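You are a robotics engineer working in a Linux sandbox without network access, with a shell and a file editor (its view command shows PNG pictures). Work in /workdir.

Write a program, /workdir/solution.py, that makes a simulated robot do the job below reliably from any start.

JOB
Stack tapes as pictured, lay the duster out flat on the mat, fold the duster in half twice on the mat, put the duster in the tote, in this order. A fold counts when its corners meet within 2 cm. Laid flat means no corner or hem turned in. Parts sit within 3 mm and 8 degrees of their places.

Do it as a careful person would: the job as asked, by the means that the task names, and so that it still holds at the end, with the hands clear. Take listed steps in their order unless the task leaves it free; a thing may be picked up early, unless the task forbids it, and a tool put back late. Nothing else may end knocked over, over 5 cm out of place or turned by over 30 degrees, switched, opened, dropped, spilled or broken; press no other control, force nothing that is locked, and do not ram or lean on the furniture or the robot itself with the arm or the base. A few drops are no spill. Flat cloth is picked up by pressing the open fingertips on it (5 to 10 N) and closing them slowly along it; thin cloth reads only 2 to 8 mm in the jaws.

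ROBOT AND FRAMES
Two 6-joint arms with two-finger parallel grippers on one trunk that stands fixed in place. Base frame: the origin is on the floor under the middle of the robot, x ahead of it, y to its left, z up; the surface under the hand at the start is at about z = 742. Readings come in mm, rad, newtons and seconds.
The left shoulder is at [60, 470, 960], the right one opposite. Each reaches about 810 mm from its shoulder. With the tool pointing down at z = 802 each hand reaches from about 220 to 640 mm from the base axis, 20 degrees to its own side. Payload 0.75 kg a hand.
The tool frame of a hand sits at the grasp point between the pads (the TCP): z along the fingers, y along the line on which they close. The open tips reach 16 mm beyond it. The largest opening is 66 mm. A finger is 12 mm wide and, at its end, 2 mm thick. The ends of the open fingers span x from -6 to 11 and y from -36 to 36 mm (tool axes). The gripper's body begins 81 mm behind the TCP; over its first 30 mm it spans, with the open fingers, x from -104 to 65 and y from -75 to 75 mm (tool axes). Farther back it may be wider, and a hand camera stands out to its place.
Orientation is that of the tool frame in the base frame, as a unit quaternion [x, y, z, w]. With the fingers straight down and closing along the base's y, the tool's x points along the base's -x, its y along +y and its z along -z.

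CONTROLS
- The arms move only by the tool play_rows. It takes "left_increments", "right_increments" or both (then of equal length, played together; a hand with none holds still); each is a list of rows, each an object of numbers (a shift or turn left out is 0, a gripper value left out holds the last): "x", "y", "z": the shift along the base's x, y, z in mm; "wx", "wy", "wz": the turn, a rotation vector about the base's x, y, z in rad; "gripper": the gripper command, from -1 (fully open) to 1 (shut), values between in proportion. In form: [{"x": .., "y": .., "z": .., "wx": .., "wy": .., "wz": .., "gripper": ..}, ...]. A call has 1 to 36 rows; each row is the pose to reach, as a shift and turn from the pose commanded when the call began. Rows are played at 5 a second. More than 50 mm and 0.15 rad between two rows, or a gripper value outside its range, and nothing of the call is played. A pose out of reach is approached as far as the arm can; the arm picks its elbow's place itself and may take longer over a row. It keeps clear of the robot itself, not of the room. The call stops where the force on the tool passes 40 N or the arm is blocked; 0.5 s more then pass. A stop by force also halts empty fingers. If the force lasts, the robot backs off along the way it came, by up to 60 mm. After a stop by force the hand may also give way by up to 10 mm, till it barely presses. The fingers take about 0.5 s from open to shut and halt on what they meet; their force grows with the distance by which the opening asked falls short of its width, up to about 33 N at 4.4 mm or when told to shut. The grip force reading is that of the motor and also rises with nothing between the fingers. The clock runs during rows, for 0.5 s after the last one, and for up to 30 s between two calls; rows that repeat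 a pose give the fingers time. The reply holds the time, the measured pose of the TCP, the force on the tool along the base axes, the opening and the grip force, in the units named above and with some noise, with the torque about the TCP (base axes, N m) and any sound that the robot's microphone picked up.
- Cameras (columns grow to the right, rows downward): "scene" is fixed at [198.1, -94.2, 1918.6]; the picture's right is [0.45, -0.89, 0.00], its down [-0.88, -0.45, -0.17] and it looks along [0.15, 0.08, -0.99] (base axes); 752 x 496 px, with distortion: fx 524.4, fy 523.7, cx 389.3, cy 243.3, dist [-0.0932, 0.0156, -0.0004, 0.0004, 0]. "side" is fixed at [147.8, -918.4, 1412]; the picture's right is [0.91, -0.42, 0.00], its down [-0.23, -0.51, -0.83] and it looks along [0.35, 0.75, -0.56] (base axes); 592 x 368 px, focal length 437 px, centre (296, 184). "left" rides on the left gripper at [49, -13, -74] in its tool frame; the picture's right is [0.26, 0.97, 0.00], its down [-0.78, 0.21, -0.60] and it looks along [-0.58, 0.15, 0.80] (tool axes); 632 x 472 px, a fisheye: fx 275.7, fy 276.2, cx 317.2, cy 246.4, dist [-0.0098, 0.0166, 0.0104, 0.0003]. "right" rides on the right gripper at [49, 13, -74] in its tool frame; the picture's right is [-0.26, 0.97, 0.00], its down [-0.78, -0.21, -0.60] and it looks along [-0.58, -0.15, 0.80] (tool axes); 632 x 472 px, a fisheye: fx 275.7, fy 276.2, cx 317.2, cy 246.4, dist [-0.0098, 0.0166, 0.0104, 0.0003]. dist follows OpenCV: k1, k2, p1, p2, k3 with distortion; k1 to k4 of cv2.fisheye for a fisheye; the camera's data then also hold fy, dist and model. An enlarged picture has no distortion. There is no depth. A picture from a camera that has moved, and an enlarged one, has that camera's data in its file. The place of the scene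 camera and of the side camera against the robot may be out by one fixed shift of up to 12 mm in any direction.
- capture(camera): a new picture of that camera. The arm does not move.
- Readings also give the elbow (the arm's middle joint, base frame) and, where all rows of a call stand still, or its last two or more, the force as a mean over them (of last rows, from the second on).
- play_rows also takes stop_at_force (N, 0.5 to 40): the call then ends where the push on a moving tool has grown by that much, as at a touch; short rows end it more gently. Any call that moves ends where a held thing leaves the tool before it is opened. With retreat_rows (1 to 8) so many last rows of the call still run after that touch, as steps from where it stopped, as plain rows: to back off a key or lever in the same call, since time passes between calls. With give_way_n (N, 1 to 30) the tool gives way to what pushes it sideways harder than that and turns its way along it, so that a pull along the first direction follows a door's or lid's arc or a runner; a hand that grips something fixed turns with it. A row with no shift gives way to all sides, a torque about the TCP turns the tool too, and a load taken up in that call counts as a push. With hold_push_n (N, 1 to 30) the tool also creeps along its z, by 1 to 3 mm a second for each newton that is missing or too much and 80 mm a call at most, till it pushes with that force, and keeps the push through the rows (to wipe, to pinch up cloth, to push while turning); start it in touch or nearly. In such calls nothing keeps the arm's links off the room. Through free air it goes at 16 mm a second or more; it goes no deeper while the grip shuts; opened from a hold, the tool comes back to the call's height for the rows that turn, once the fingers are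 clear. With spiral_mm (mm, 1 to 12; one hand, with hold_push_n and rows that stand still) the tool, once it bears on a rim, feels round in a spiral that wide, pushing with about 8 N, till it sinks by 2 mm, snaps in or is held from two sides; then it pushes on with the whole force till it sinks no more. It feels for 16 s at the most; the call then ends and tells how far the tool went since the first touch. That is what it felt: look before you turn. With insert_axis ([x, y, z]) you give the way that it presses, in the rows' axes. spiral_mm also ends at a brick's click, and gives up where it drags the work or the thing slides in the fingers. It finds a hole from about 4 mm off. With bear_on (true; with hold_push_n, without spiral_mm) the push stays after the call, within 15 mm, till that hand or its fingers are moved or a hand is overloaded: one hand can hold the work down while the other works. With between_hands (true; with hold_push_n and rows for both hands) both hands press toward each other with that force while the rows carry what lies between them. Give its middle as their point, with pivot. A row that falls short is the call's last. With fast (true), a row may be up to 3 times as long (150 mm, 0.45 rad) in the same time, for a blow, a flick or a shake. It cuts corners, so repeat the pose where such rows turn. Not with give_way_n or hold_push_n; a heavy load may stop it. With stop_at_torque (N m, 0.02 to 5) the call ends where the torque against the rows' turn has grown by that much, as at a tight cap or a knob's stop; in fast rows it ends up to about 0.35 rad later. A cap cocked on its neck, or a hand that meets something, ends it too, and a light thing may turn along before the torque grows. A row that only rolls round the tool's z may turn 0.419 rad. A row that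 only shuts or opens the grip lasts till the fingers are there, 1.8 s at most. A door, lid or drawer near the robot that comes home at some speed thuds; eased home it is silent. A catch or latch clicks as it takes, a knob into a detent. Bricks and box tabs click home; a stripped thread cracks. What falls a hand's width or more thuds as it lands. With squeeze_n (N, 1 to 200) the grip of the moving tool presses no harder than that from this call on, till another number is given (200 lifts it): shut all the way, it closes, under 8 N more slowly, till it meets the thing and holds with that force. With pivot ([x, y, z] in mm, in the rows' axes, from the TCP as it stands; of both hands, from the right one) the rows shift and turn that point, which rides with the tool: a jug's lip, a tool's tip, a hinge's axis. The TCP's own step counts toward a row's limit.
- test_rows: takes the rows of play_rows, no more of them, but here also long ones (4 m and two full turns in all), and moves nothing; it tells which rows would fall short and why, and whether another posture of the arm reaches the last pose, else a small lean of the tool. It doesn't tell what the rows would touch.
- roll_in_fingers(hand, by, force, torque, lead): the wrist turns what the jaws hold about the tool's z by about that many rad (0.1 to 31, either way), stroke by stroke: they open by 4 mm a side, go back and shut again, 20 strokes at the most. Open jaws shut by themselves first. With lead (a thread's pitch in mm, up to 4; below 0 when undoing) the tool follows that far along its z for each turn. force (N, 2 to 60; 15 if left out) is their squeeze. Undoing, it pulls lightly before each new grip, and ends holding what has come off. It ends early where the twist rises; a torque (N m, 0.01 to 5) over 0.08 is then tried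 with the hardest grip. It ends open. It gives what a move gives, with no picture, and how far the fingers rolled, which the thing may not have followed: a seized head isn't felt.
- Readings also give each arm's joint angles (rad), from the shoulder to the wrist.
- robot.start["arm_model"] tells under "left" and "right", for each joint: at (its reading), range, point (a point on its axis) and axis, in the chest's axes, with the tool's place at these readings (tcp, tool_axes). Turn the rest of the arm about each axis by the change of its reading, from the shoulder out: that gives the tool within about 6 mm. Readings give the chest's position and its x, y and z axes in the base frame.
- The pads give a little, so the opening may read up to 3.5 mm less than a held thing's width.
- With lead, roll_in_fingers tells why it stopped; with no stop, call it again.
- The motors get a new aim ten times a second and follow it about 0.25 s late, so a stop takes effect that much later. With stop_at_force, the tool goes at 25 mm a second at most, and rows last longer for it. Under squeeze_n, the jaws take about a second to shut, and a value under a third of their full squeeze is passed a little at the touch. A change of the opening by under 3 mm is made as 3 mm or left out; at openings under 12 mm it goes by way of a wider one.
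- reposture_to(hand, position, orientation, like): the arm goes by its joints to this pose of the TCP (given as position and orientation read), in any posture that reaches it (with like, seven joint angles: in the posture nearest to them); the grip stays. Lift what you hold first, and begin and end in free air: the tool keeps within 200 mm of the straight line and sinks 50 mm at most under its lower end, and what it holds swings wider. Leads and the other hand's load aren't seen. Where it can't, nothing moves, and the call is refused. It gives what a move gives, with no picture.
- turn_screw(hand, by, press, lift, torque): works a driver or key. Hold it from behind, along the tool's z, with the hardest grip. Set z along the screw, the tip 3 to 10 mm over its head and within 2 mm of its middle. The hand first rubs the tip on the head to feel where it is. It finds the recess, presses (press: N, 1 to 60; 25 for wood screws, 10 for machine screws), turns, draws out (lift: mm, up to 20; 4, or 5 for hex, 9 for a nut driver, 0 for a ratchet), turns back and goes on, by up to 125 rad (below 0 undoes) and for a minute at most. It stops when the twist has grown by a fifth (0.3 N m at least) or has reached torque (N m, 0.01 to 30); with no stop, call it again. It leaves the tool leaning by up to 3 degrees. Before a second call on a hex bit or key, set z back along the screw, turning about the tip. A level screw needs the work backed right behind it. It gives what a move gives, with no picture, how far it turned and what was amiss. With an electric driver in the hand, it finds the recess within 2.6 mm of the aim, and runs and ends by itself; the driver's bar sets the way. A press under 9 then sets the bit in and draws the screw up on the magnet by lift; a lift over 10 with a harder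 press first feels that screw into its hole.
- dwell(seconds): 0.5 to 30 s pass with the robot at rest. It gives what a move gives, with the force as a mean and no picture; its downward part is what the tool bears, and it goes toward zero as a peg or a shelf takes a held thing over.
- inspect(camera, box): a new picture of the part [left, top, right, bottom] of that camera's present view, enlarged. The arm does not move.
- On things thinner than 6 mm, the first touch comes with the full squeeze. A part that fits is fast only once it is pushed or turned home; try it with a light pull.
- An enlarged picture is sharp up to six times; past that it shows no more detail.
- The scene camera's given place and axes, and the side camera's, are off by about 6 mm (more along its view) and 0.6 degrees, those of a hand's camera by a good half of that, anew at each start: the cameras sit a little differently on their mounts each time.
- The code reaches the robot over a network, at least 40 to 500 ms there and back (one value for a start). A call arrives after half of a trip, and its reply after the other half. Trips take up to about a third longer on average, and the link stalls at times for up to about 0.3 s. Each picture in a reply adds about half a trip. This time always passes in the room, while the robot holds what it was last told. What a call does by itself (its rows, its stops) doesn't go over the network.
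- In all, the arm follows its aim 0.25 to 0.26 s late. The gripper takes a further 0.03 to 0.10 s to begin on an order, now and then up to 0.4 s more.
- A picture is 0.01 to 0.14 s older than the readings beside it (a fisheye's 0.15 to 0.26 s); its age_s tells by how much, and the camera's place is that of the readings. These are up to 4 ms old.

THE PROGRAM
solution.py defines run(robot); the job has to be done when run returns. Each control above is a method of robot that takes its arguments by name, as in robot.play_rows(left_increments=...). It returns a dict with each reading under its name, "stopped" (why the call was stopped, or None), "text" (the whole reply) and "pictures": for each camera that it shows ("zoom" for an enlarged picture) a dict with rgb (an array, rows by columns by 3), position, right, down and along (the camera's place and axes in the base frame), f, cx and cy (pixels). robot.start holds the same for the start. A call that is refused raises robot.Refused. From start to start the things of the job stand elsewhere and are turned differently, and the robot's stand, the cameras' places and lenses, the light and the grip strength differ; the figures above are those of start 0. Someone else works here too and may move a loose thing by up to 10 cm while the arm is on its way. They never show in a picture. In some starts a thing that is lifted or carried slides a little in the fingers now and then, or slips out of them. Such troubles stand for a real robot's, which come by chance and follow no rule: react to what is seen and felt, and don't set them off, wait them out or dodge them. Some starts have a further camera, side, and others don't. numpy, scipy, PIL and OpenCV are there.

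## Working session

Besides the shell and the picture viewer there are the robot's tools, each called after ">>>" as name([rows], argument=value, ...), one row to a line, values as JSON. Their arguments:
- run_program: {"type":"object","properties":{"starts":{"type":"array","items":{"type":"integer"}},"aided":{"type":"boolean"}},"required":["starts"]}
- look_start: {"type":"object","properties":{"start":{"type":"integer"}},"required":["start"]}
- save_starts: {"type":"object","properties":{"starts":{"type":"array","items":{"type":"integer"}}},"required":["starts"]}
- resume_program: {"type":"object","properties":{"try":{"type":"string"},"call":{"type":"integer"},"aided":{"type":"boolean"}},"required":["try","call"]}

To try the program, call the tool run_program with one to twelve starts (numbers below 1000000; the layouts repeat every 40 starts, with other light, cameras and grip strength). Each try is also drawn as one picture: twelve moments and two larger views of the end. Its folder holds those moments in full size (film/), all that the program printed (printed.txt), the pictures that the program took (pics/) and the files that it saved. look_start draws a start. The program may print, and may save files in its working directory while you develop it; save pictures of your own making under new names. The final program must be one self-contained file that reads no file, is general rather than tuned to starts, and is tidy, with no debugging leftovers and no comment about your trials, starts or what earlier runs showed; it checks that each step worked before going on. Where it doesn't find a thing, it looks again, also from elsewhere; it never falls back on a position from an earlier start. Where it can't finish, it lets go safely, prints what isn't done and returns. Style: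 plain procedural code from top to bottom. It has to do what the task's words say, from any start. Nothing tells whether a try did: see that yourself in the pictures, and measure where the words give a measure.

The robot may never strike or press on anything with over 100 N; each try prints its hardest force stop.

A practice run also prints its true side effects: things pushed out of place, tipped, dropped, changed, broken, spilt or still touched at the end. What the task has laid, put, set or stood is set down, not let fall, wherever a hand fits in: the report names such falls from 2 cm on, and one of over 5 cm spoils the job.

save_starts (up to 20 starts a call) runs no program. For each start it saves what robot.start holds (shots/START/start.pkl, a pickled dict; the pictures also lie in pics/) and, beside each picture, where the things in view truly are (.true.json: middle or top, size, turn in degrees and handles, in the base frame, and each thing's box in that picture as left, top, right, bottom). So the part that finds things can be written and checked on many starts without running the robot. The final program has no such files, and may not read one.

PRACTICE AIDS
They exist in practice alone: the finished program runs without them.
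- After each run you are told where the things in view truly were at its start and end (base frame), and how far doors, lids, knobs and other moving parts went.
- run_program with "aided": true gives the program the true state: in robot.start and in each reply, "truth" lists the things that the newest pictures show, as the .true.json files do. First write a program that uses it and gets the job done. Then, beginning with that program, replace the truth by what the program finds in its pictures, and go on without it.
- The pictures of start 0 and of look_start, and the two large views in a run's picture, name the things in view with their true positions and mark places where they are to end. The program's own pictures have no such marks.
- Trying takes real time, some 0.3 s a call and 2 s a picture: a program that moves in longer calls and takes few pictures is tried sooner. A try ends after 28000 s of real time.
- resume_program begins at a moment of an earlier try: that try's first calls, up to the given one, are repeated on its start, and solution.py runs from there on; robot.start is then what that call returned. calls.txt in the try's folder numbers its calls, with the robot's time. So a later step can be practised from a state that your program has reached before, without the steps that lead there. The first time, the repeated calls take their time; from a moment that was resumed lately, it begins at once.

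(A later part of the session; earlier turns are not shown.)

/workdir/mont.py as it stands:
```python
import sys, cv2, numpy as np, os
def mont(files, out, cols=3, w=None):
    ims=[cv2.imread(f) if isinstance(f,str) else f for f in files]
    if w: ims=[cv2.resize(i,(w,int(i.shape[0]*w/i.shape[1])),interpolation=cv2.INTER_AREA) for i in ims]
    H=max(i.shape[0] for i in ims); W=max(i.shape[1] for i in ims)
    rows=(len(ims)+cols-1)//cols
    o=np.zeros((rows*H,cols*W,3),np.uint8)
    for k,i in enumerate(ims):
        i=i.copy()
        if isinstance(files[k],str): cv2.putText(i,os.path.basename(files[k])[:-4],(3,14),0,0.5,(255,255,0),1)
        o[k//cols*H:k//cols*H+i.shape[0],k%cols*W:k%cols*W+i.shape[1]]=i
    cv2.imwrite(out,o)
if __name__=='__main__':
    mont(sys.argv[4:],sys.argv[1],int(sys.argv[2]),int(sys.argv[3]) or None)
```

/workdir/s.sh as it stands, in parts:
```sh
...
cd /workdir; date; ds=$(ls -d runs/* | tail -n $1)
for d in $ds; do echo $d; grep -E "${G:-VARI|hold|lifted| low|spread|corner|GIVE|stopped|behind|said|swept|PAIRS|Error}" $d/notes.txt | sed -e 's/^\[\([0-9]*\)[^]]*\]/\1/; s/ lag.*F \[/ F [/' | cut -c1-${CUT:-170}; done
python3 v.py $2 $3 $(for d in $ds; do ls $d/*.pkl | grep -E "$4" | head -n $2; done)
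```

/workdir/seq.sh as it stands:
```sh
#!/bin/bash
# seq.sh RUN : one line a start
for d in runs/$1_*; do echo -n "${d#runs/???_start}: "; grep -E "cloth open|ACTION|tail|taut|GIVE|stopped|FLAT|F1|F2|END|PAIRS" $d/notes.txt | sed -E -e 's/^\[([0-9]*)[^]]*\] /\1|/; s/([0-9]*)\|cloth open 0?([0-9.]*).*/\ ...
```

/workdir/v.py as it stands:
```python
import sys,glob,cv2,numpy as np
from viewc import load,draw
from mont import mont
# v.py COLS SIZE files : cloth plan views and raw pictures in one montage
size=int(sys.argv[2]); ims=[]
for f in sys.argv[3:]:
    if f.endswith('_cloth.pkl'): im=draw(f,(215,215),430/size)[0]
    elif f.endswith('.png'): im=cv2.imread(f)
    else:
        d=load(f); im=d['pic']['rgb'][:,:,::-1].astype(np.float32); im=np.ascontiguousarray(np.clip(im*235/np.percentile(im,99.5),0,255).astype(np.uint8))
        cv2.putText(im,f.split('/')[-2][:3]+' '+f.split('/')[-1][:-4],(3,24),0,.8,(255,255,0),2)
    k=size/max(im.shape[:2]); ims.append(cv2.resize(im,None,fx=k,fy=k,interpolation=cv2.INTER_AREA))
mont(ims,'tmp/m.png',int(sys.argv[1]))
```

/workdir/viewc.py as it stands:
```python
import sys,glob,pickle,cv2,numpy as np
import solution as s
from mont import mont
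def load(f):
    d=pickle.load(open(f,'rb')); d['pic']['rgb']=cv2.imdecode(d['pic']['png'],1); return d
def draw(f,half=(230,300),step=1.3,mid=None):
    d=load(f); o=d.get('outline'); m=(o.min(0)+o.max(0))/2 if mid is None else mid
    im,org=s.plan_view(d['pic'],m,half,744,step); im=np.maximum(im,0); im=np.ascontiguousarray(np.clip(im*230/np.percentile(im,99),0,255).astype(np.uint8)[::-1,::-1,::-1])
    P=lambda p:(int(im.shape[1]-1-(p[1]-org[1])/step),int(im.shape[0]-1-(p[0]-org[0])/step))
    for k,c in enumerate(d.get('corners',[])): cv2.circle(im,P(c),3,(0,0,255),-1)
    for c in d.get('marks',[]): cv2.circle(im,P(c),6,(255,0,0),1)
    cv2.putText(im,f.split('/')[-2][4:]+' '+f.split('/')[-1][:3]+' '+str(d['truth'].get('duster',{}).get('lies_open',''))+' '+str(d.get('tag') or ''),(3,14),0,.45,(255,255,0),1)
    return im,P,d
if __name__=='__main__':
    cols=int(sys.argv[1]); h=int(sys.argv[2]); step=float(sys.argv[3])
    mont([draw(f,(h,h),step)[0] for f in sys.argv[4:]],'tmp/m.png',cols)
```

```bash
cd /workdir && ls runs/061*/ ; ./seq.sh 061; d=$(ls -d runs/061*/*/ | head -1); echo $d; ls $d | head -50
```

```text
runs/061_start0/:
053_peg.pkl
100_peg.pkl
134_peg.pkl
169_peg.pkl
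180_cloth.pkl
180_state.pkl
197_cloth.pkl
197_state.pkl
202_cloth.pkl
202_state.pkl
207_cloth.pkl
207_state.pkl
225_cloth.pkl
225_state.pkl
253_cloth.pkl
253_state.pkl
284_cloth.pkl
284_state.pkl
293_cloth.pkl
293_state.pkl
302_cloth.pkl
302_state.pkl
320_cloth.pkl
320_state.pkl
351_cloth.pkl
351_state.pkl
379_cloth.pkl
379_state.pkl
calls.txt
film
film.png
notes.txt
pics
printed.txt
solution.py

runs/061_start1/:
066_peg.pkl
100_peg.pkl
147_peg.pkl
180_peg.pkl
192_cloth.pkl
192_state.pkl
210_cloth.pkl
210_state.pkl
235_cloth.pkl
235_state.pkl
259_cloth.pkl
259_state.pkl
262_p_left.pkl
263_p_right.pkl
270_bed.pkl
271_p_left.pkl
272_p_right.pkl
275_held.pkl
279_p_left.pkl
280_mid.pkl
280_p_right.pkl
285_p_lowleft.pkl
286_low.pkl
286_p_lowright.pkl
292_cloth.pkl
292_state.pkl
294_p_f1.pkl
295_p_f1.pkl
297_p_left.pkl
298_p_right.pkl
307_bed.pkl
308_p_left.pkl
309_p_right.pkl
317_held.pkl
322_p_left.pkl
323_mid.pkl
323_p_right.pkl
328_p_lowleft.pkl
329_low.pkl
329_p_lowright.pkl
333_p_a.pkl
343_p_b.pkl
349_cloth.pkl
349_state.pkl
351_p_f2.pkl
352_p_f2.pkl
371_held.pkl
381_cloth.pkl
381_state.pkl
calls.txt
film
film.png
notes.txt
pics
printed.txt
solution.py

runs/061_start10/:
054_peg.pkl
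087_peg.pkl
121_peg.pkl
154_peg.pkl
167_cloth.pkl
167_state.pkl
184_cloth.pkl
184_state.pkl
203_cloth.pkl
203_state.pkl
231_cloth.pkl
231_state.pkl
259_cloth.pkl
259_state.pkl
280_cloth.pkl
280_state.pkl
289_cloth.pkl
289_state.pkl
298_cloth.pkl
298_state.pkl
305_cloth.pkl
305_state.pkl
308_p_left.pkl
309_p_right.pkl
316_bed.pkl
317_p_left.pkl
318_p_right.pkl
321_held.pkl
325_p_left.pkl
326_mid.pkl
326_p_right.pkl
331_p_lowleft.pkl
332_low.pkl
332_p_lowright.pkl
338_cloth.pkl
338_state.pkl
340_p_f1.pkl
341_p_f1.pkl
343_p_left.pkl
344_p_right.pkl
352_bed.pkl
353_p_left.pkl
354_p_right.pkl
362_held.pkl
367_p_left.pkl
368_mid.pkl
368_p_right.pkl
373_p_lowleft.pkl
374_low.pkl
374_p_lowright.pkl
378_p_a.pkl
388_p_b.pkl
394_cloth.pkl
394_state.pkl
396_p_f2.pkl
397_p_f2.pkl
416_held.pkl
426_cloth.pkl
426_state.pkl
calls.txt
film
film.png
notes.txt
pics
printed.txt
solution.py

runs/061_start12/:
054_peg.pkl
088_peg.pkl
133_peg.pkl
167_peg.pkl
179_cloth.pkl
179_state.pkl
196_cloth.pkl
196_state.pkl
223_cloth.pkl
223_state.pkl
242_cloth.pkl
242_state.pkl
247_cloth.pkl
247_state.pkl
273_cloth.pkl
273_state.pkl
301_cloth.pkl
301_state.pkl
328_cloth.pkl
328_state.pkl
354_cloth.pkl
354_state.pkl
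377_cloth.pkl
377_state.pkl
404_cloth.pkl
404_state.pkl
419_cloth.pkl
419_state.pkl
calls.txt
film
film.png
notes.txt
pics
printed.txt
solution.py

runs/061_start17/:
053_peg.pkl
059_peg.pkl
066_peg.pkl
074_peg.pkl
121_peg.pkl
127_peg.pkl
132_peg.pkl
140_peg.pkl
163_peg.pkl
198_peg.pkl
233_peg.pkl
266_peg.pkl
279_cloth.pkl
279_state.pkl
294_cloth.pkl
294_state.pkl
326_cloth.pkl
326_state.pkl
348_cloth.pkl
348_state.pkl
367_cloth.pkl
367_state.pkl
372_cloth.pkl
372_state.pkl
399_cloth.pkl
399_state.pkl
425_cloth.pkl
425_state.pkl
453_cloth.pkl
453_state.pkl
462_cloth.pkl
462_state.pkl
469_cloth.pkl
469_state.pkl
calls.txt
film
film.png
notes.txt
pics
printed.txt
solution.py

runs/061_start2/:
054_peg.pkl
088_peg.pkl
134_peg.pkl
168_peg.pkl
179_cloth.pkl
179_state.pkl
197_cloth.pkl
197_state.pkl
226_cloth.pkl
226_state.pkl
253_cloth.pkl
253_state.pkl
277_cloth.pkl
277_state.pkl
303_cloth.pkl
303_state.pkl
331_cloth.pkl
331_state.pkl
361_cloth.pkl
361_state.pkl
387_cloth.pkl
387_state.pkl
calls.txt
film
film.png
notes.txt
pics
printed.txt
solution.py

runs/061_start3/:
054_peg.pkl
087_peg.pkl
121_peg.pkl
154_peg.pkl
166_cloth.pkl
166_state.pkl
183_cloth.pkl
183_state.pkl
210_cloth.pkl
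210_state.pkl
235_cloth.pkl
235_state.pkl
258_cloth.pkl
258_state.pkl
282_cloth.pkl
282_state.pkl
304_cloth.pkl
304_state.pkl
329_cloth.pkl
329_state.pkl
345_cloth.pkl
345_state.pkl
371_cloth.pkl
371_state.pkl
calls.txt
film
film.png
notes.txt
pics
printed.txt
solution.py

runs/061_start4/:
053_peg.pkl
086_peg.pkl
121_peg.pkl
154_peg.pkl
167_cloth.pkl
167_state.pkl
183_cloth.pkl
183_state.pkl
208_cloth.pkl
208_state.pkl
229_cloth.pkl
229_state.pkl
257_cloth.pkl
257_state.pkl
284_cloth.pkl
284_state.pkl
287_p_left.pkl
288_p_right.pkl
295_bed.pkl
296_p_left.pkl
297_p_right.pkl
300_held.pkl
304_p_left.pkl
305_mid.pkl
305_p_right.pkl
310_p_lowleft.pkl
311_low.pkl
311_p_lowright.pkl
317_cloth.pkl
317_state.pkl
319_p_f1.pkl
320_p_f1.pkl
322_p_left.pkl
323_p_right.pkl
332_bed.pkl
333_p_left.pkl
334_p_right.pkl
342_held.pkl
347_p_left.pkl
348_mid.pkl
348_p_right.pkl
353_p_lowleft.pkl
354_low.pkl
354_p_lowright.pkl
358_p_a.pkl
368_p_b.pkl
374_cloth.pkl
374_state.pkl
376_p_f2.pkl
395_held.pkl
405_cloth.pkl
405_state.pkl
calls.txt
film
film.png
notes.txt
pics
printed.txt
solution.py

runs/061_start5/:
053_peg.pkl
088_peg.pkl
123_peg.pkl
157_peg.pkl
169_cloth.pkl
169_state.pkl
187_cloth.pkl
187_state.pkl
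212_cloth.pkl
212_state.pkl
247_cloth.pkl
247_state.pkl
275_cloth.pkl
275_state.pkl
300_cloth.pkl
300_state.pkl
307_cloth.pkl
307_state.pkl
316_cloth.pkl
316_state.pkl
323_cloth.pkl
323_state.pkl
326_p_left.pkl
327_p_right.pkl
335_bed.pkl
336_p_left.pkl
337_p_right.pkl
340_held.pkl
344_p_left.pkl
345_mid.pkl
345_p_right.pkl
350_p_lowleft.pkl
351_low.pkl
351_p_lowright.pkl
357_cloth.pkl
357_state.pkl
359_p_f1.pkl
360_p_f1.pkl
362_p_left.pkl
363_p_right.pkl
373_bed.pkl
374_p_left.pkl
375_p_right.pkl
383_held.pkl
388_p_left.pkl
389_mid.pkl
389_p_right.pkl
394_p_lowleft.pkl
395_low.pkl
395_p_lowright.pkl
399_p_a.pkl
409_p_b.pkl
415_cloth.pkl
415_state.pkl
417_p_f2.pkl
418_p_f2.pkl
437_held.pkl
447_cloth.pkl
447_state.pkl
calls.txt
film
film.png
notes.txt
pics
printed.txt
solution.py

runs/061_start6/:
053_peg.pkl
087_peg.pkl
121_peg.pkl
calls.txt
film
film.png
notes.txt
pics
printed.txt
solution.py

runs/061_start7/:
053_peg.pkl
086_peg.pkl
120_peg.pkl
155_peg.pkl
167_cloth.pkl
167_state.pkl
182_cloth.pkl
182_state.pkl
210_cloth.pkl
210_state.pkl
238_cloth.pkl
238_state.pkl
264_cloth.pkl
264_state.pkl
290_cloth.pkl
290_state.pkl
317_cloth.pkl
317_state.pkl
342_cloth.pkl
342_state.pkl
368_cloth.pkl
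368_state.pkl
calls.txt
film
film.png
notes.txt
pics
printed.txt
solution.py

runs/061_start9/:
053_peg.pkl
087_peg.pkl
120_peg.pkl
154_peg.pkl
166_cloth.pkl
166_state.pkl
183_cloth.pkl
183_state.pkl
208_cloth.pkl
208_state.pkl
233_cloth.pkl
233_state.pkl
260_cloth.pkl
260_state.pkl
275_cloth.pkl
275_state.pkl
307_cloth.pkl
307_state.pkl
322_cloth.pkl
322_state.pkl
353_cloth.pkl
353_state.pkl
362_cloth.pkl
362_state.pkl
370_cloth.pkl
370_state.pkl
calls.txt
film
film.png
notes.txt
pics
printed.txt
solution.py
0: .25@180 open .32@197 t295 .11@202 t154 .18@207 open .44@225 t374 S343T .48@253 hem S263F .65@284 hem <r the arm was > GU .65@293 hem <l the force on> GU .65@302 open <l the held> .42@320 t385 <r the held> S374T .52@351 hem S226F .71@379 hem <l the force on> GU     o = lay_flat(); tc('FLAT') 
1: .26@192 open .47@210 t388 S265T .87@235 hem S247F .98@259 FLAT:439 .49@292 F1T F1:298 P4,42 .27@349 F2T F2:183 <r the held> .26@381 END:31 
10: .20@167 open GU .21@184 open <l the held> .38@203 t303 S306T .60@231 hem <l the held> S248F .98@259 hem <l the held> GU .99@280 hem <l the arm was > GU .99@289 hem <l the arm was > GU .99@298 hem <r the force on> GU .99@305 FLAT:438 .48@338 F1T F1:305 P8,22 <l the held> .25@394 F2T F2:213 <r the held> .25@426 END:214 
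12: .27@179 open .35@196 t343 S330T .43@223 open <l the held> .31@242 t386 .34@247 t397 S355T .49@273 hem S245F .72@301 hem <r the held> S210T .88@328 hem S248F .95@354 hem S220T .97@377 hem <r the held> S225F .84@404 open .45@419 t401 S369T     o = lay_flat(); tc('FLAT') 
17: .24@279 open .43@294 t351 S398T .49@326 hem GU .47@348 open <l the held> .42@367 t393 .45@372 t397 S368T .44@399 hem S208F .79@425 hem S231F .89@453 hem <l the arm was > GU .89@462 hem <r the force on> GU .89@469 hem <r the force on> <r the held> S238F     o = lay_flat(); tc('FLAT') 
2: .22@179 open .39@197 t351 S346T .51@226 hem <l the held> S249F .97@253 hem S235T .98@277 hem <r the held> S245F .93@303 hem <r the held> S232T .98@331 hem <r the held> S207F .92@361 hem S235F .94@387 hem S231F     o = lay_flat(); tc('FLAT') 
3: .24@166 open .48@183 t371 S374T .57@210 hem S229F .94@235 hem S237F .93@258 hem S178F .93@282 hem <l the held> GU .94@304 hem S171F .81@329 open .39@345 t386 S340T .57@371 hem S238F     o = lay_flat(); tc('FLAT') 
4: .26@167 open .37@183 t399 S350T .59@208 hem <r the held> GU .59@229 hem S230F .91@257 hem S245T .98@284 FLAT:441 .47@317 F1T F1:306 P3,5 .27@374 F2T F2:24 <r the held> .27@405 END:157 
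5: .25@169 open .36@187 t365 S342T .40@212 hem S279F .72@247 hem <r the held> S177T .73@275 hem S244F .98@300 hem <l the force on> GU .98@307 hem <l the force on> GU .98@316 hem <r the force on> GU .98@323 FLAT:437 .49@357 F1T F1:315 P7,26 <l the held> <r the force on> .24@415 F2T F2:203 <r the held> .25@447 END:206 
6: <r the held> 
7: .26@167 open .41@182 t376 S305T .64@210 hem S226F .99@238 hem <r the held> S243F .99@264 hem S248F 1.00@290 hem <r the held> S246F 1.00@317 hem S246F .99@342 hem S251F .99@368 hem S247F     o = lay_flat(); tc('FLAT') 
9: .26@166 open .41@183 t359 S298T .65@208 hem S218F .95@233 hem <r the held> S217F .90@260 open .36@275 t360 S367T .39@307 open .43@322 t372 S304T .61@353 hem GU .61@362 hem GU .61@370 hem <r the arm was > GU     o = lay_flat(); tc('FLAT') 
runs/061_start0/film/
00_0s.png
01_49s.png
02_97s.png
03_122s.png
04_172s.png
05_225s.png
06_306s.png
07_352s.png
08_439s.png
09_516s.png
10_620s.png
11_687s.png
```

```bash
cd /workdir && for s in 0 5 10 17; do echo == $s; grep -B3 -A2 -E "blocked|force on" runs/061_start$s/notes.txt | grep -v "cloth open" | cut -c1-260 | tail -n 22; done
```

```text
== 0
[284 478s 537r] hem merit 2.11 of 2.11 length 209 like 0.79
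[284 478s 537r] ACTION hem
[284 478s 537r] take {'left': ([-137.0, 116.0], -1, 0.0), 'right': ([-134.0, -91.0], 5, 0.0)} 
[287 484s 541r] stopped: stopped in row 3 (right hand): the arm was blocked (hand on the other arm); the commanded pose is now the measured one
[287 486s 541r] GIVE UP {'left': 36.0, 'right': 35.6}
--
[293 497s 551r] hem merit 2.13 of 2.13 length 208 like 0.80
[293 497s 551r] ACTION hem
[293 497s 551r] take {'left': ([-138.0, 115.0], 0, 0.0), 'right': ([-133.0, -93.0], 6, 0.0)} 
[296 503s 555r] stopped: stopped in row 3 (left hand): the force on the tool passed its limit at 44 N (the readings are from after the stop) (hand on the other arm); the commanded pose is now the measured one
[296 505s 555r] GIVE UP {'left': 36.0, 'right': 35.6}
--
[379 677s 806r] hem merit 2.09 of 2.28 length 189 like 0.82
[379 677s 806r] ACTION hem
[379 677s 806r] take {'left': ([-137.0, 100.0], -2, 0.0), 'right': ([-130.0, -89.0], 0, 0.0)} 
[380 677s 808r] stopped: stopped in row 18 (left hand): the force on the tool passed its limit at 40 N (the readings are from after the stop) (hand on the other arm); the commanded pose is now the measured one
[380 683s 808r] GIVE UP {'left': 36.0, 'right': 35.6}
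[382 687s 810r] Traceback (most recent call last):
== 5
[300 525s 566r] take {'left': ([-141.0, 107.0], -8, 0.0), 'right': ([-150.0, -101.0], 0, 0.0)} 
[301 525s 569r] stopped: stopped in row 17 (left hand): the force on the tool passed its limit at 40 N (the readings are from after the stop) (hand on the other arm); the commanded pose is now the measured one
[301 530s 569r] GIVE UP {'left': 36.0, 'right': 35.9}
--
[307 541s 579r] hem merit 2.11 of 2.29 length 209 like 0.76
[307 541s 579r] ACTION hem
[307 541s 579r] take {'left': ([-141.0, 106.0], -8, 0.0), 'right': ([-151.0, -102.0], 0, 0.0)} 
[310 549s 584r] stopped: stopped in row 2 (left hand): the force on the tool passed its limit at 40 N (the readings are from after the stop) (hand on the other arm); the commanded pose is now the measured one
[310 551s 584r] GIVE UP {'left': 36.0, 'right': 35.9}
--
[316 562s 594r] hem merit 2.16 of 2.32 length 199 like 0.79
[316 562s 594r] ACTION hem
[316 562s 594r] take {'left': ([-142.0, 98.0], -3, 0.0), 'right': ([-150.0, -101.0], 0, 0.0)} 
[317 562s 597r] stopped: stopped in row 16 (right hand): the force on the tool passed its limit at 40 N (the readings are from after the stop) (hand on the other arm); the commanded pose is now the measured one
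[317 568s 597r] GIVE UP {'left': 36.0, 'right': 35.9}
--
[393 686s 771r] low [ 0.1  0.  -0.3] left tip [487.5  52.6 756.7] lag [ 0.2  0.1 -0.3] [-0.  -0.1  0.1] F [-8.3, 5.6, 2.3] w 2.0 gf 32.5
[394 686s 772r] low [-1.5  1.2  0.9] right tip [466.9 -55.9 757.9] lag [-1.   1.4  0.9] [-0.   0.6  0.2] F [-6.9, -5.0, 3.9] w 2.0 gf 33.3
[398 689s 779r] released [[29, 151, 764], [11, 179, 743], [50, 152, 743], [-144, 44, 756]] spread 222
[405 697s 795r] stopped: stopped in row 2 (right hand): the force on the tool passed its limit at 40 N (the readings are from after the stop); the commanded pose is now the measured one
[408 701s 801r] ironed [[49, 158, 750], [15, 179, 743], [50, 153, 743], [-114, 38, 770]] spread 203
[411 706s 805r] fold2 True
== 10
[280 508s 527r] hem merit 2.17 of 2.32 length 200 like 0.79
[280 508s 527r] ACTION hem
[280 508s 527r] take {'left': ([-151.0, 130.0], -1, 0.0), 'right': ([-148.0, -69.0], 5, 0.0)} 
[283 517s 531r] stopped: stopped in row 3 (left hand): the arm was blocked (hand on the other arm); the commanded pose is now the measured one
[283 517s 531r] said: right hand out of reach, approached as far as the arm can: row 3 (row 3: the arm would meet the other arm; short by 6.0 mm and 0.017 rad)
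[283 518s 531r] GIVE UP {'left': 36.0, 'right': 35.5}
--
[289 530s 539r] hem merit 2.23 of 2.27 length 200 like 0.82
[289 530s 539r] ACTION hem
[289 530s 539r] take {'left': ([-151.0, 133.0], -2, 0.0), 'right': ([-148.0, -66.0], 4, 0.0)} 
[292 538s 544r] stopped: stopped in row 3 (left hand): the arm was blocked (hand on the other arm); the commanded pose is now the measured one
[292 539s 544r] GIVE UP {'left': 36.0, 'right': 35.5}
--
[298 551s 553r] hem merit 2.18 of 2.31 length 203 like 0.81
[298 551s 553r] ACTION hem
[298 551s 553r] take {'left': ([-151.0, 129.0], -1, 0.0), 'right': ([-146.0, -73.0], 7, 0.0)} 
[299 551s 555r] stopped: stopped in row 17 (right hand): the force on the tool passed its limit at 40 N (the readings are from after the stop) (hand on the other arm); the commanded pose is now the measured one
[299 557s 555r] GIVE UP {'left': 36.0, 'right': 35.6}
== 17
[453 757s 837r] hem merit 1.55 of 2.02 length 203 like 0.44
[453 757s 837r] ACTION hem
[453 757s 837r] take {'left': ([-155.0, 74.0], -9, 0.0), 'right': ([-141.0, -125.0], 13, 0.0)} 
[456 767s 844r] stopped: stopped in row 3 (left hand): the arm was blocked (hand on the other arm); the commanded pose is now the measured one
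[456 768s 844r] GIVE UP {'left': 35.8, 'right': 35.6}
--
[462 780s 855r] hem merit 1.57 of 1.96 length 217 like 0.45
[462 780s 855r] ACTION hem
[462 780s 855r] take {'left': ([-151.0, 90.0], -15, 0.0), 'right': ([-142.0, -123.0], 10, 0.0)} 
[463 780s 858r] stopped: stopped in row 18 (right hand): the force on the tool passed its limit at 40 N (the readings are from after the stop) (hand on the other arm); the commanded pose is now the measured one
[463 788s 858r] GIVE UP {'left': 35.8, 'right': 36.0}
--
[469 799s 868r] take {'left': ([-151.0, 90.0], -15, 0.0), 'right': ([-141.0, -123.0], 10, 0.0)} 
[473 811s 877r] near [11.1  9.6  4.3] left tip [387.6 178.1 746.3] lag [11.   9.6  3.3] [-0.3 -0.6  0.8] F [-2.0, 26.4, 14.1] w 35.8 gf 0.0
[473 811s 877r] near [ 12.3 -12.2   2.6] right tip [396.8 -56.2 744.6] lag [ 12.4 -11.9   1.5] [-1.  -0.1 -0.8] F [-7.6, -29.8, 10.0] w 34.4 gf 0.0
[475 813s 882r] stopped: stopped in row 2 (right hand): the force on the tool passed its limit at 40 N (the readings are from after the stop) (hand on the other arm); the commanded pose is now the measured one
[476 816s 886r] bed {'left': ([0.9, -3.5, -2.2], 747.6, 747.07), 'right': ([1.1, -3.3, -2.4], 745.33, 744.54)}
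[478 819s 891r] bed {'left': ([1.1, -5.0, 1.6], 745.28, 747.47), 'right': ([0.1, -5.0, -2.0], 744.87, 745.19)}
```

```bash
cd /workdir && for s in 1 2 4 7 10; do echo == $s; grep -B2 -A3 -E "the held thing" runs/061_start$s/notes.txt | grep -v "cloth open" | cut -c1-200 | head -n 16; done
```

```text
== 1
[360 581s 636r] bed {'right': ([3.3, -3.1, 3.8], 746.08, 748.38)}
[362 583s 640r] bed {'right': ([4.3, 0.6, 4.1], 745.91, 746.96)}
[368 590s 653r] stopped: stopped in row 2 (right hand): the held thing left the tool; the commanded pose is now the measured one
[369 592s 655r] swept {'right': ['4/0.0', '8/-0.1', '12/0.2', '17/-0.1', '20/-0.0', '26/0.6']}
[371 595s 661r] lifted right tip [426.4 -32.9 768.3] lag [-0. -0.  0.] [-0. -0.  0.] F [0.9, 1.2, -4.7] w 2.7 gf 27.7
[372 595s 662r] held [[-78, 57, 764], [52, 162, 760], [27, 169, 743], [30, 148, 743]] spread 167
== 2
[230 407s 348r] near [-1.7 -0.1  3.2] right tip [ 515.3 -158.6  745.2] lag [-1.5  0.4  2.2] [-0.1  0.6  0.2] F [-10.4, -6.2, 5.0] w 35.4 gf 0.0
[233 412s 357r] bed {'left': ([3.6, -3.1, 2.1], 744.68, 745.88), 'right': ([3.9, -3.0, 2.1], 744.93, 745.95)}
[236 415s 369r] stopped: stopped in row 5 (left hand): the held thing left the tool; the commanded pose is now the measured one
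[237 422s 372r] pinched left tip [383.3  47.  745.2] lag [ 0.2 -0.2  0.1] [-0.1 -0.1  0.1] F [1.85, -2.52, 0.28] w 11.1 gf 0.8
[237 422s 372r] pinched right tip [ 520.6 -155.5  744.8] lag [ 0.9  0.9 -0.2] [ 0.2 -0.4 -0.1] F [0.2, 0.77, 0.29] w 10.4 gf 0.2
[239 425s 377r] lifted left tip [381.4  50.3 777.7] lag [0. 0. 0.] [ 0.  0. -0.] F [1.4, -2.7, -4.7] w 2.6 gf 7.2
--
[281 522s 485r] near [ 0.4 -2.2  4.1] right tip [352.4  83.8 746.1] lag [ 0.1 -1.6  3.2] [-0.4 -0.4  0.1] F [-6.7, -13.9, 10.9] w 36.4 gf 2.4
[284 527s 491r] bed {'left': ([3.8, -3.2, -1.3], 748.14, 747.1), 'right': ([3.5, -2.9, -1.8], 747.25, 745.94)}
[286 528s 497r] stopped: stopped in row 5 (right hand): the held thing left the tool; the commanded pose is now the measured one
[287 533s 501r] pinched left tip [601.9  86.8 747.3] lag [-0.4 -0.5  0.5] [ 0.  -0.1 -0.1] F [0.54, -0.7, 0.1] w 10.3 gf 0.1
[287 533s 501r] pinched right tip [356.8  81.4 746.1] lag [-0.   0.4  0.3] [ 0. -0.  0.] F [0.53, 1.82, 0.77] w 12.4 gf 0.0
[289 536s 507r] lifted left tip [598.6  88.3 774.6] lag [ 0. -0.  0.] [-0.  0.  0.] F [5.0, -5.4, -4.3] w 2.5 gf 5.2
--
[307 581s 568r] near [3.4 1.2 4.8] right tip [ 619.3 -183.6  746.8] lag [3.  1.6 3.9] [ 0.2 -0.9  0.2] F [-0.4, -0.5, 3.0] w 36.1 gf 0.4
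[310 586s 577r] bed {'left': ([3.8, -2.8, -1.8], 749.0, 747.61), 'right': ([3.5, -3.3, 2.0], 746.09, 747.32)}
== 4
[212 425s 362r] near [ 0.1 -0.2  2.7] right tip [ 492.1 -166.5  744.7] lag [ 0.1 -0.1  1.7] [0.1 0.1 0.1] F [-4.9, -4.2, 7.0] w 35.9 gf 0.1
[215 431s 370r] bed {'left': ([3.4, -3.2, 1.5], 745.23, 746.11), 'right': ([3.4, -3.2, 2.0], 744.46, 745.61)}
[217 432s 377r] stopped: stopped in row 5 (right hand): the held thing left the tool; the commanded pose is now the measured one
[218 437s 380r] pinched left tip [362.1   5.5 745.7] lag [0.5 0.1 0.2] [0.  0.1 0.1] F [-2.54, 3.52, 0.53] w 10.9 gf 0.1
[218 437s 380r] pinched right tip [ 493.6 -165.3  744.9] lag [0.4 0.6 0.2] [ 0.  -0.2  0.1] F [2.87, 2.21, 0.68] w 11.8 gf 0.8
[220 445s 391r] lifted left tip [360.6   9.  775.4] lag [0. 0. 0.] [ 0. -0. -0.] F [0.2, -0.5, -4.5] w 2.9 gf 3.5
--
[384 783s 874r] bed {'right': ([3.3, -2.8, 4.0], 745.24, 747.63)}
[386 786s 880r] bed {'right': ([4.7, 0.8, 4.4], 745.51, 746.54)}
[391 792s 892r] stopped: stopped in row 2 (right hand): the held thing left the tool; the commanded pose is now the measured one
[393 797s 898r] swept {'right': ['3/-0.0', '5/-0.1', '10/-0.1', '16/0.3', '23/0.1', '26/0.1']}
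[395 805s 914r] lifted right tip [413.1   6.4 766.1] lag [0. 0. 0.] [ 0.  0. -0.] F [1.5, 0.8, -4.9] w 2.2 gf 6.2
[396 805s 916r] held [[33, 142, 746], [40, 143, 744], [16, 157, 743], [15, 150, 743]] spread 28
== 7
[242 406s 395r] near [-1.4 -1.   2.7] right tip [ 318.  -131.5  744.7] lag [-1.4 -0.9  1.7] [-0.4  0.2 -0.3] F [-5.3, -6.7, 9.0] w 35.1 gf 0.0
[245 411s 402r] bed {'left': ([3.6, -3.5, 2.1], 745.52, 746.8), 'right': ([3.4, -3.2, -1.3], 745.4, 744.52)}
[247 412s 407r] stopped: stopped in row 5 (right hand): the held thing left the tool; the commanded pose is now the measured one
[248 421s 414r] pinched left tip [327.8 111.5 745.6] lag [0.4 0.1 0.1] [ 0. -0.  0.] F [-0.41, 0.81, 1.32] w 10.8 gf 1.3
[248 421s 414r] pinched right tip [ 325.2 -128.9  745. ] lag [0.4 0.1 0.2] [-0. -0.  0.] F [-0.11, -0.67, 0.5] w 11.0 gf 0.9
[250 429s 426r] lifted left tip [324.7 113.3 781.9] lag [0. 0. 0.] [0. 0. 0.] F [0.5, -1.2, -5.4] w 1.7 gf 23.2
--
[294 525s 544r] near [-0.3  0.8  2.3] right tip [ 322.6 -131.3  744.3] lag [-0.5  0.9  1.3] [ 0.1 -0.2 -0. ] F [0.7, 0.0, 10.3] w 35.7 gf 0.0
[297 530s 552r] bed {'left': ([3.4, -3.1, 1.9], 745.67, 746.74), 'right': ([3.4, -3.3, -1.2], 745.56, 744.77)}
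[300 532s 561r] stopped: stopped in row 5 (right hand): the held thing left the tool; the commanded pose is now the measured one
[301 537s 565r] pinched left tip [329.  114.6 745.6] lag [0.6 0.2 0.1] [ 0. -0.  0.] F [0.12, 0.08, 1.6] w 11.0 gf 0.8
[301 537s 565r] pinched right tip [ 323.  -129.6  744.8] lag [-0.3  0.4  0.1] [-0.  -0.   0.1] F [-0.77, -1.09, 1.61] w 11.0 gf 3.7
[303 539s 569r] lifted left tip [325.6 115.8 782.7] lag [0. 0. 0.] [-0.  0.  0.] F [0.4, -2.9, -4.3] w 1.9 gf 23.1
== 10
[191 316s 243r] bed {'left': ([3.5, -3.2, 2.6], 744.97, 746.5)}
[193 318s 247r] bed {'left': ([4.0, -0.4, 2.8], 744.98, 745.62)}
[196 321s 262r] stopped: stopped in row 5 (left hand): the held thing left the tool; the commanded pose is now the measured one
[197 331s 265r] pinched left tip [654.6 280.8 745.9] lag [-0.3 -0.2  0.2] [-0.1 -0.  -0. ] F [3.64, -1.67, 1.31] w 12.1 gf 0.1
[199 339s 277r] lifted left tip [653.1 282.3 777.5] lag [0. 0. 0.] [-0. -0.  0.] F [13.5, -6.2, -5.2] w 2.3 gf 21.5
--
[235 419s 408r] near [ 1.8 -0.   4.8] right tip [ 569.9 -124.9  746.8] lag [1.3 0.5 3.8] [ 0.5 -0.3 -0.3] F [-0.5, 0.1, 3.5] w 36.0 gf 0.0
[238 424s 416r] bed {'left': ([3.5, -3.2, 1.3], 744.68, 745.38), 'right': ([2.9, -2.7, 2.0], 746.19, 747.35)}
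[241 426s 425r] stopped: stopped in row 4 (left hand): the held thing left the tool; the commanded pose is now the measured one
[242 431s 427r] pinched left tip [391.7  28.4 744.5] lag [-0.2 -0.   0.1] [ 0. -0. -0.] F [-4.55, 5.67, 1.51] w 12.1 gf 0.1
[242 431s 427r] pinched right tip [ 572.7 -120.7  746.4] lag [-0.1  1.6  0.3] [0.2 0.  0.2] F [4.91, 4.34, 0.85] w 10.3 gf 0.6
[244 434s 433r] lifted left tip [390.2  31.2 776.1] lag [0. 0. 0.] [-0. -0.  0.] F [4.7, -5.8, -4.2] w 2.0 gf 3.4
--
[269 488s 498r] pinched left tip [600.3 130.3 746.4] lag [-4.4 -5.   0.3] [ 0.1 -0.2 -0.5] F [-2.84, 1.79, 9.17] w 11.0 gf 2.1
[269 488s 498r] pinched right tip [ 601.3 -113.1  746.7] lag [-4.8  6.5  0.7] [-0.   0.6  0.6] F [-14.91, -6.16, 11.04] w 11.0 gf 3.0
[271 490s 504r] stopped: stopped in row 5 (left hand): the held thing left the tool; the commanded pose is now the measured one
```

```bash
cd /workdir && for s in 1 4 5 10; do echo == $s; grep -E "flat\?|FLAT|corner|hold|mid|low |F1|PAIRS|folded" runs/061_start$s/notes.txt | sed -e 's/ lag.*//' | tail -n 27 | head -n 16 | cut -c1-200; done; python3 - <<'E'
import pickle,glob
d=pickle.load(open('/workdir/runs/061_start1/292_cloth.pkl','rb'))
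print(d['truth']['duster'])
E
python3 v.py 5 330 $(for s in 1 4 5 10; do d=runs/061_start$s; f=$(ls $d/*p_f1.pkl | head -1); n=$(basename $f | cut -c1-3); ls $d/*_cloth.pkl | awk -F/ -v n=$n '{if (substr($3,1,3)+0<n+0) print}' | tail -n 2; ls $d/*p_f1.pkl; ls $d/*p_lowleft.pkl | head -1; done)
```

```text
== 1
[259 432s 404r] flat? open 0.975 sides [314.1 317.  310.3 311.2] gaps [5.8 3.7 5.5 0.5] stray 7.1 at [[-161.0, -145.0], [153.0, -151.0], [152.0, 166.0], [-158.0, 166.0]]
[260 432s 405r] FLAT [[148, -149, 751], [-162, -137, 743], [-160, 164, 743], [149, 163, 743]] spread 439
[262 437s 408r] corner left [-0.7  2. ]
[263 437s 409r] corner right [2.4 0.2]
[271 446s 423r] corner left [-2.7 -0. ]
[272 446s 424r] corner right [ 1.9 -0. ]
[272 446s 424r] hold {'left': (31.2, 32.7), 'right': (26.0, 32.4)}
[279 470s 470r] corner left [-16.3  -7.4]
[280 470s 471r] corner right [-26.    3.2]
[281 470s 472r] mid [[-163, 167, 745], [-150, 60, 815], [124, 58, 826], [109, 129, 743]] spread 318
[284 476s 480r] low [0.2 1.7 3.6] left tip [557.7  85.2 760.6]
[285 476s 481r] low [ 1.2  0.8 -3.6] right tip [314.7  89.7 753.4]
[292 490s 495r] folded? open 0.486 sides [154.6 319.1 155.3 315.2] gaps [10.5  1.2  1.5  5.1] stray 7.3 at [[-171.0, 173.0], [-169.0, 18.0], [150.0, 16.0], [144.0, 171.0]]
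[292 490s 495r] F1 ok True
[293 490s 496r] F1 [[-164, 167, 743], [-160, 167, 745], [134, 163, 750], [109, 130, 743]] spread 298
[293 490s 496r] PAIRS [([-4.0, 0.0, -2.0], 4), ([-25.0, -33.0, -7.0], 42)] [743.0, 745.0, 750.0, 743.0]
== 4
[284 599s 590r] flat? open 0.975 sides [318.8 313.  306.9 315. ] gaps [9.  3.7 2.4 4.7] stray 6.1 at [[-151.0, 176.0], [-143.0, -143.0], [170.0, -140.0], [164.0, 167.0]]
[285 599s 591r] FLAT [[171, -136, 753], [-141, -140, 743], [-145, 171, 743], [164, 156, 743]] spread 441
[287 606s 594r] corner left [ 5.8 -4. ]
[288 606s 595r] corner right [ 1.9 -0.2]
[296 618s 610r] corner left [ 0.9 -0.9]
[297 618s 612r] corner right [-0.   0.9]
[297 618s 612r] hold {'left': (31.3, 33.8), 'right': (30.2, 33.6)}
[304 641s 656r] corner left [-6.1 10. ]
[305 641s 658r] corner right [-31.2  15. ]
[306 641s 660r] mid [[-154, 173, 746], [-164, 64, 819], [133, 65, 834], [146, 146, 758]] spread 326
[309 649s 672r] low [-1.2 -3.5 -3.6] left tip [581.  124.8 753.4]
[310 649s 674r] low [ 2.6 -0.3 -1.8] right tip [337.3 141.5 755.2]
[317 666s 689r] folded? open 0.475 sides [318.1 143.4 314.5 156.9] gaps [2.1 1.2 1.  5.7] stray 7.3 at [[-170.0, 19.0], [148.0, 7.0], [152.0, 150.0], [-162.0, 176.0]]
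[317 666s 689r] F1 ok True
[318 666s 690r] F1 [[-154, 173, 745], [-157, 172, 746], [145, 156, 752], [148, 152, 750]] spread 306
[318 666s 690r] PAIRS [([3.0, 1.0, -1.0], 3), ([3.0, -4.0, -2.0], 5)] [745.0, 746.0, 752.0, 750.0]
== 5
[323 579s 605r] flat? open 0.984 sides [314.6 313.3 317.6 314.3] gaps [ 5.8  5.2  2.2 13.3] stray 13.0 at [[-160.0, -137.0], [155.0, -151.0], [170.0, 161.0], [-147.0, 177.0]]
[324 579s 606r] FLAT [[-157, -135, 753], [-142, 157, 743], [165, 161, 748], [150, -149, 743]] spread 437
[326 584s 609r] corner left [ 7.1 -6.3]
[327 584s 610r] corner right [-1.4  3.1]
[336 594s 622r] corner left [0.6 0.2]
[337 594s 623r] corner right [0.4 0.8]
[337 594s 623r] hold {'left': (31.2, 37.8), 'right': (26.7, 34.0)}
[344 620s 669r] corner left [ 8.7 40. ]
[345 620s 670r] corner right [-45.  39.]
[346 620s 671r] mid [[-167, 44, 837], [112, 69, 823], [177, 131, 743], [-127, 192, 745]] spread 367
[349 626s 681r] low [-2.2 -1.8 -3.4] left tip [613.9  55.  753.6]
[350 626s 682r] low [-0.  -1.8  0.8] right tip [378.9  94.4 757.8]
[357 640s 693r] folded? open 0.490 sides [318.9 152.9 311.4 161.6] gaps [3.3 6.4 7.9 6. ] stray 5.7 at [[-158.0, 35.0], [158.0, -11.0], [176.0, 141.0], [-131.0, 195.0]]
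[357 640s 693r] F1 ok True
[358 640s 694r] F1 [[-132, 188, 747], [154, 142, 743], [178, 132, 743], [-127, 192, 745]] spread 315
[358 640s 694r] PAIRS [([-5.0, -4.0, 2.0], 7), ([-24.0, 10.0, 0.0], 26)] [747.0, 743.0, 743.0, 745.0]
== 10
[305 568s 562r] flat? open 0.988 sides [312.4 314.1 319.6 316.6] gaps [ 5.4 14.2  9.1  4. ] stray 11.4 at [[-162.0, 165.0], [-154.0, -148.0], [160.0, -152.0], [155.0, 167.0]]
[306 568s 563r] FLAT [[-140, -142, 743], [157, -144, 743], [151, 160, 751], [-158, 160, 750]] spread 438
[308 574s 566r] corner left [ 1.7 -1.3]
[309 574s 567r] corner right [10.  -3.3]
[317 585s 580r] corner left [ 0.6 -1.6]
[318 585s 581r] corner right [ 2.1 -0.3]
[318 585s 581r] hold {'left': (29.1, 32.9), 'right': (29.6, 32.7)}
[325 607s 618r] corner left [-7. 15.]
[326 607s 619r] corner right [-27.3  11.1]
[327 607s 621r] mid [[-159, 51, 820], [-153, 160, 752], [149, 146, 743], [114, 61, 820]] spread 331
[330 614s 629r] low [-1.1 -2.5 -3.9] left tip [572.7 125.7 753.1]
[331 614s 631r] low [ 3.1 -0.3 -3.3] right tip [332.3 136.9 753.7]
[338 630s 644r] folded? open 0.477 sides [312.4 155.7 311.5 152.7] gaps [ 7.   0.1 12.7  2.8] stray 9.0 at [[-163.0, 8.0], [149.0, 1.0], [153.0, 157.0], [-158.0, 160.0]]
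[338 630s 644r] F1 ok True
[339 630s 645r] F1 [[-152, 154, 747], [-155, 161, 747], [150, 145, 743], [130, 154, 748]] spread 305
[339 630s 645r] PAIRS [([3.0, -7.0, 0.0], 8), ([-20.0, 9.0, 5.0], 22)] [747.0, 747.0, 743.0, 748.0]
{'name': 'duster', 'centre': [455.0, 25.0, 746.0], 'corners': [[304.0, 99.0, 743.0], [298.0, -50.0, 754.0], [614.0, -53.0, 744.0], [602.0, 95.0, 750.0]], 'top_z': 763.0, 'own_corners': [[304.0, 99.0, 743.0], [308.0, 99.0, 745.0], [602.0, 95.0, 750.0], [577.0, 62.0, 743.0]], 'lies_open': 0.49}
```

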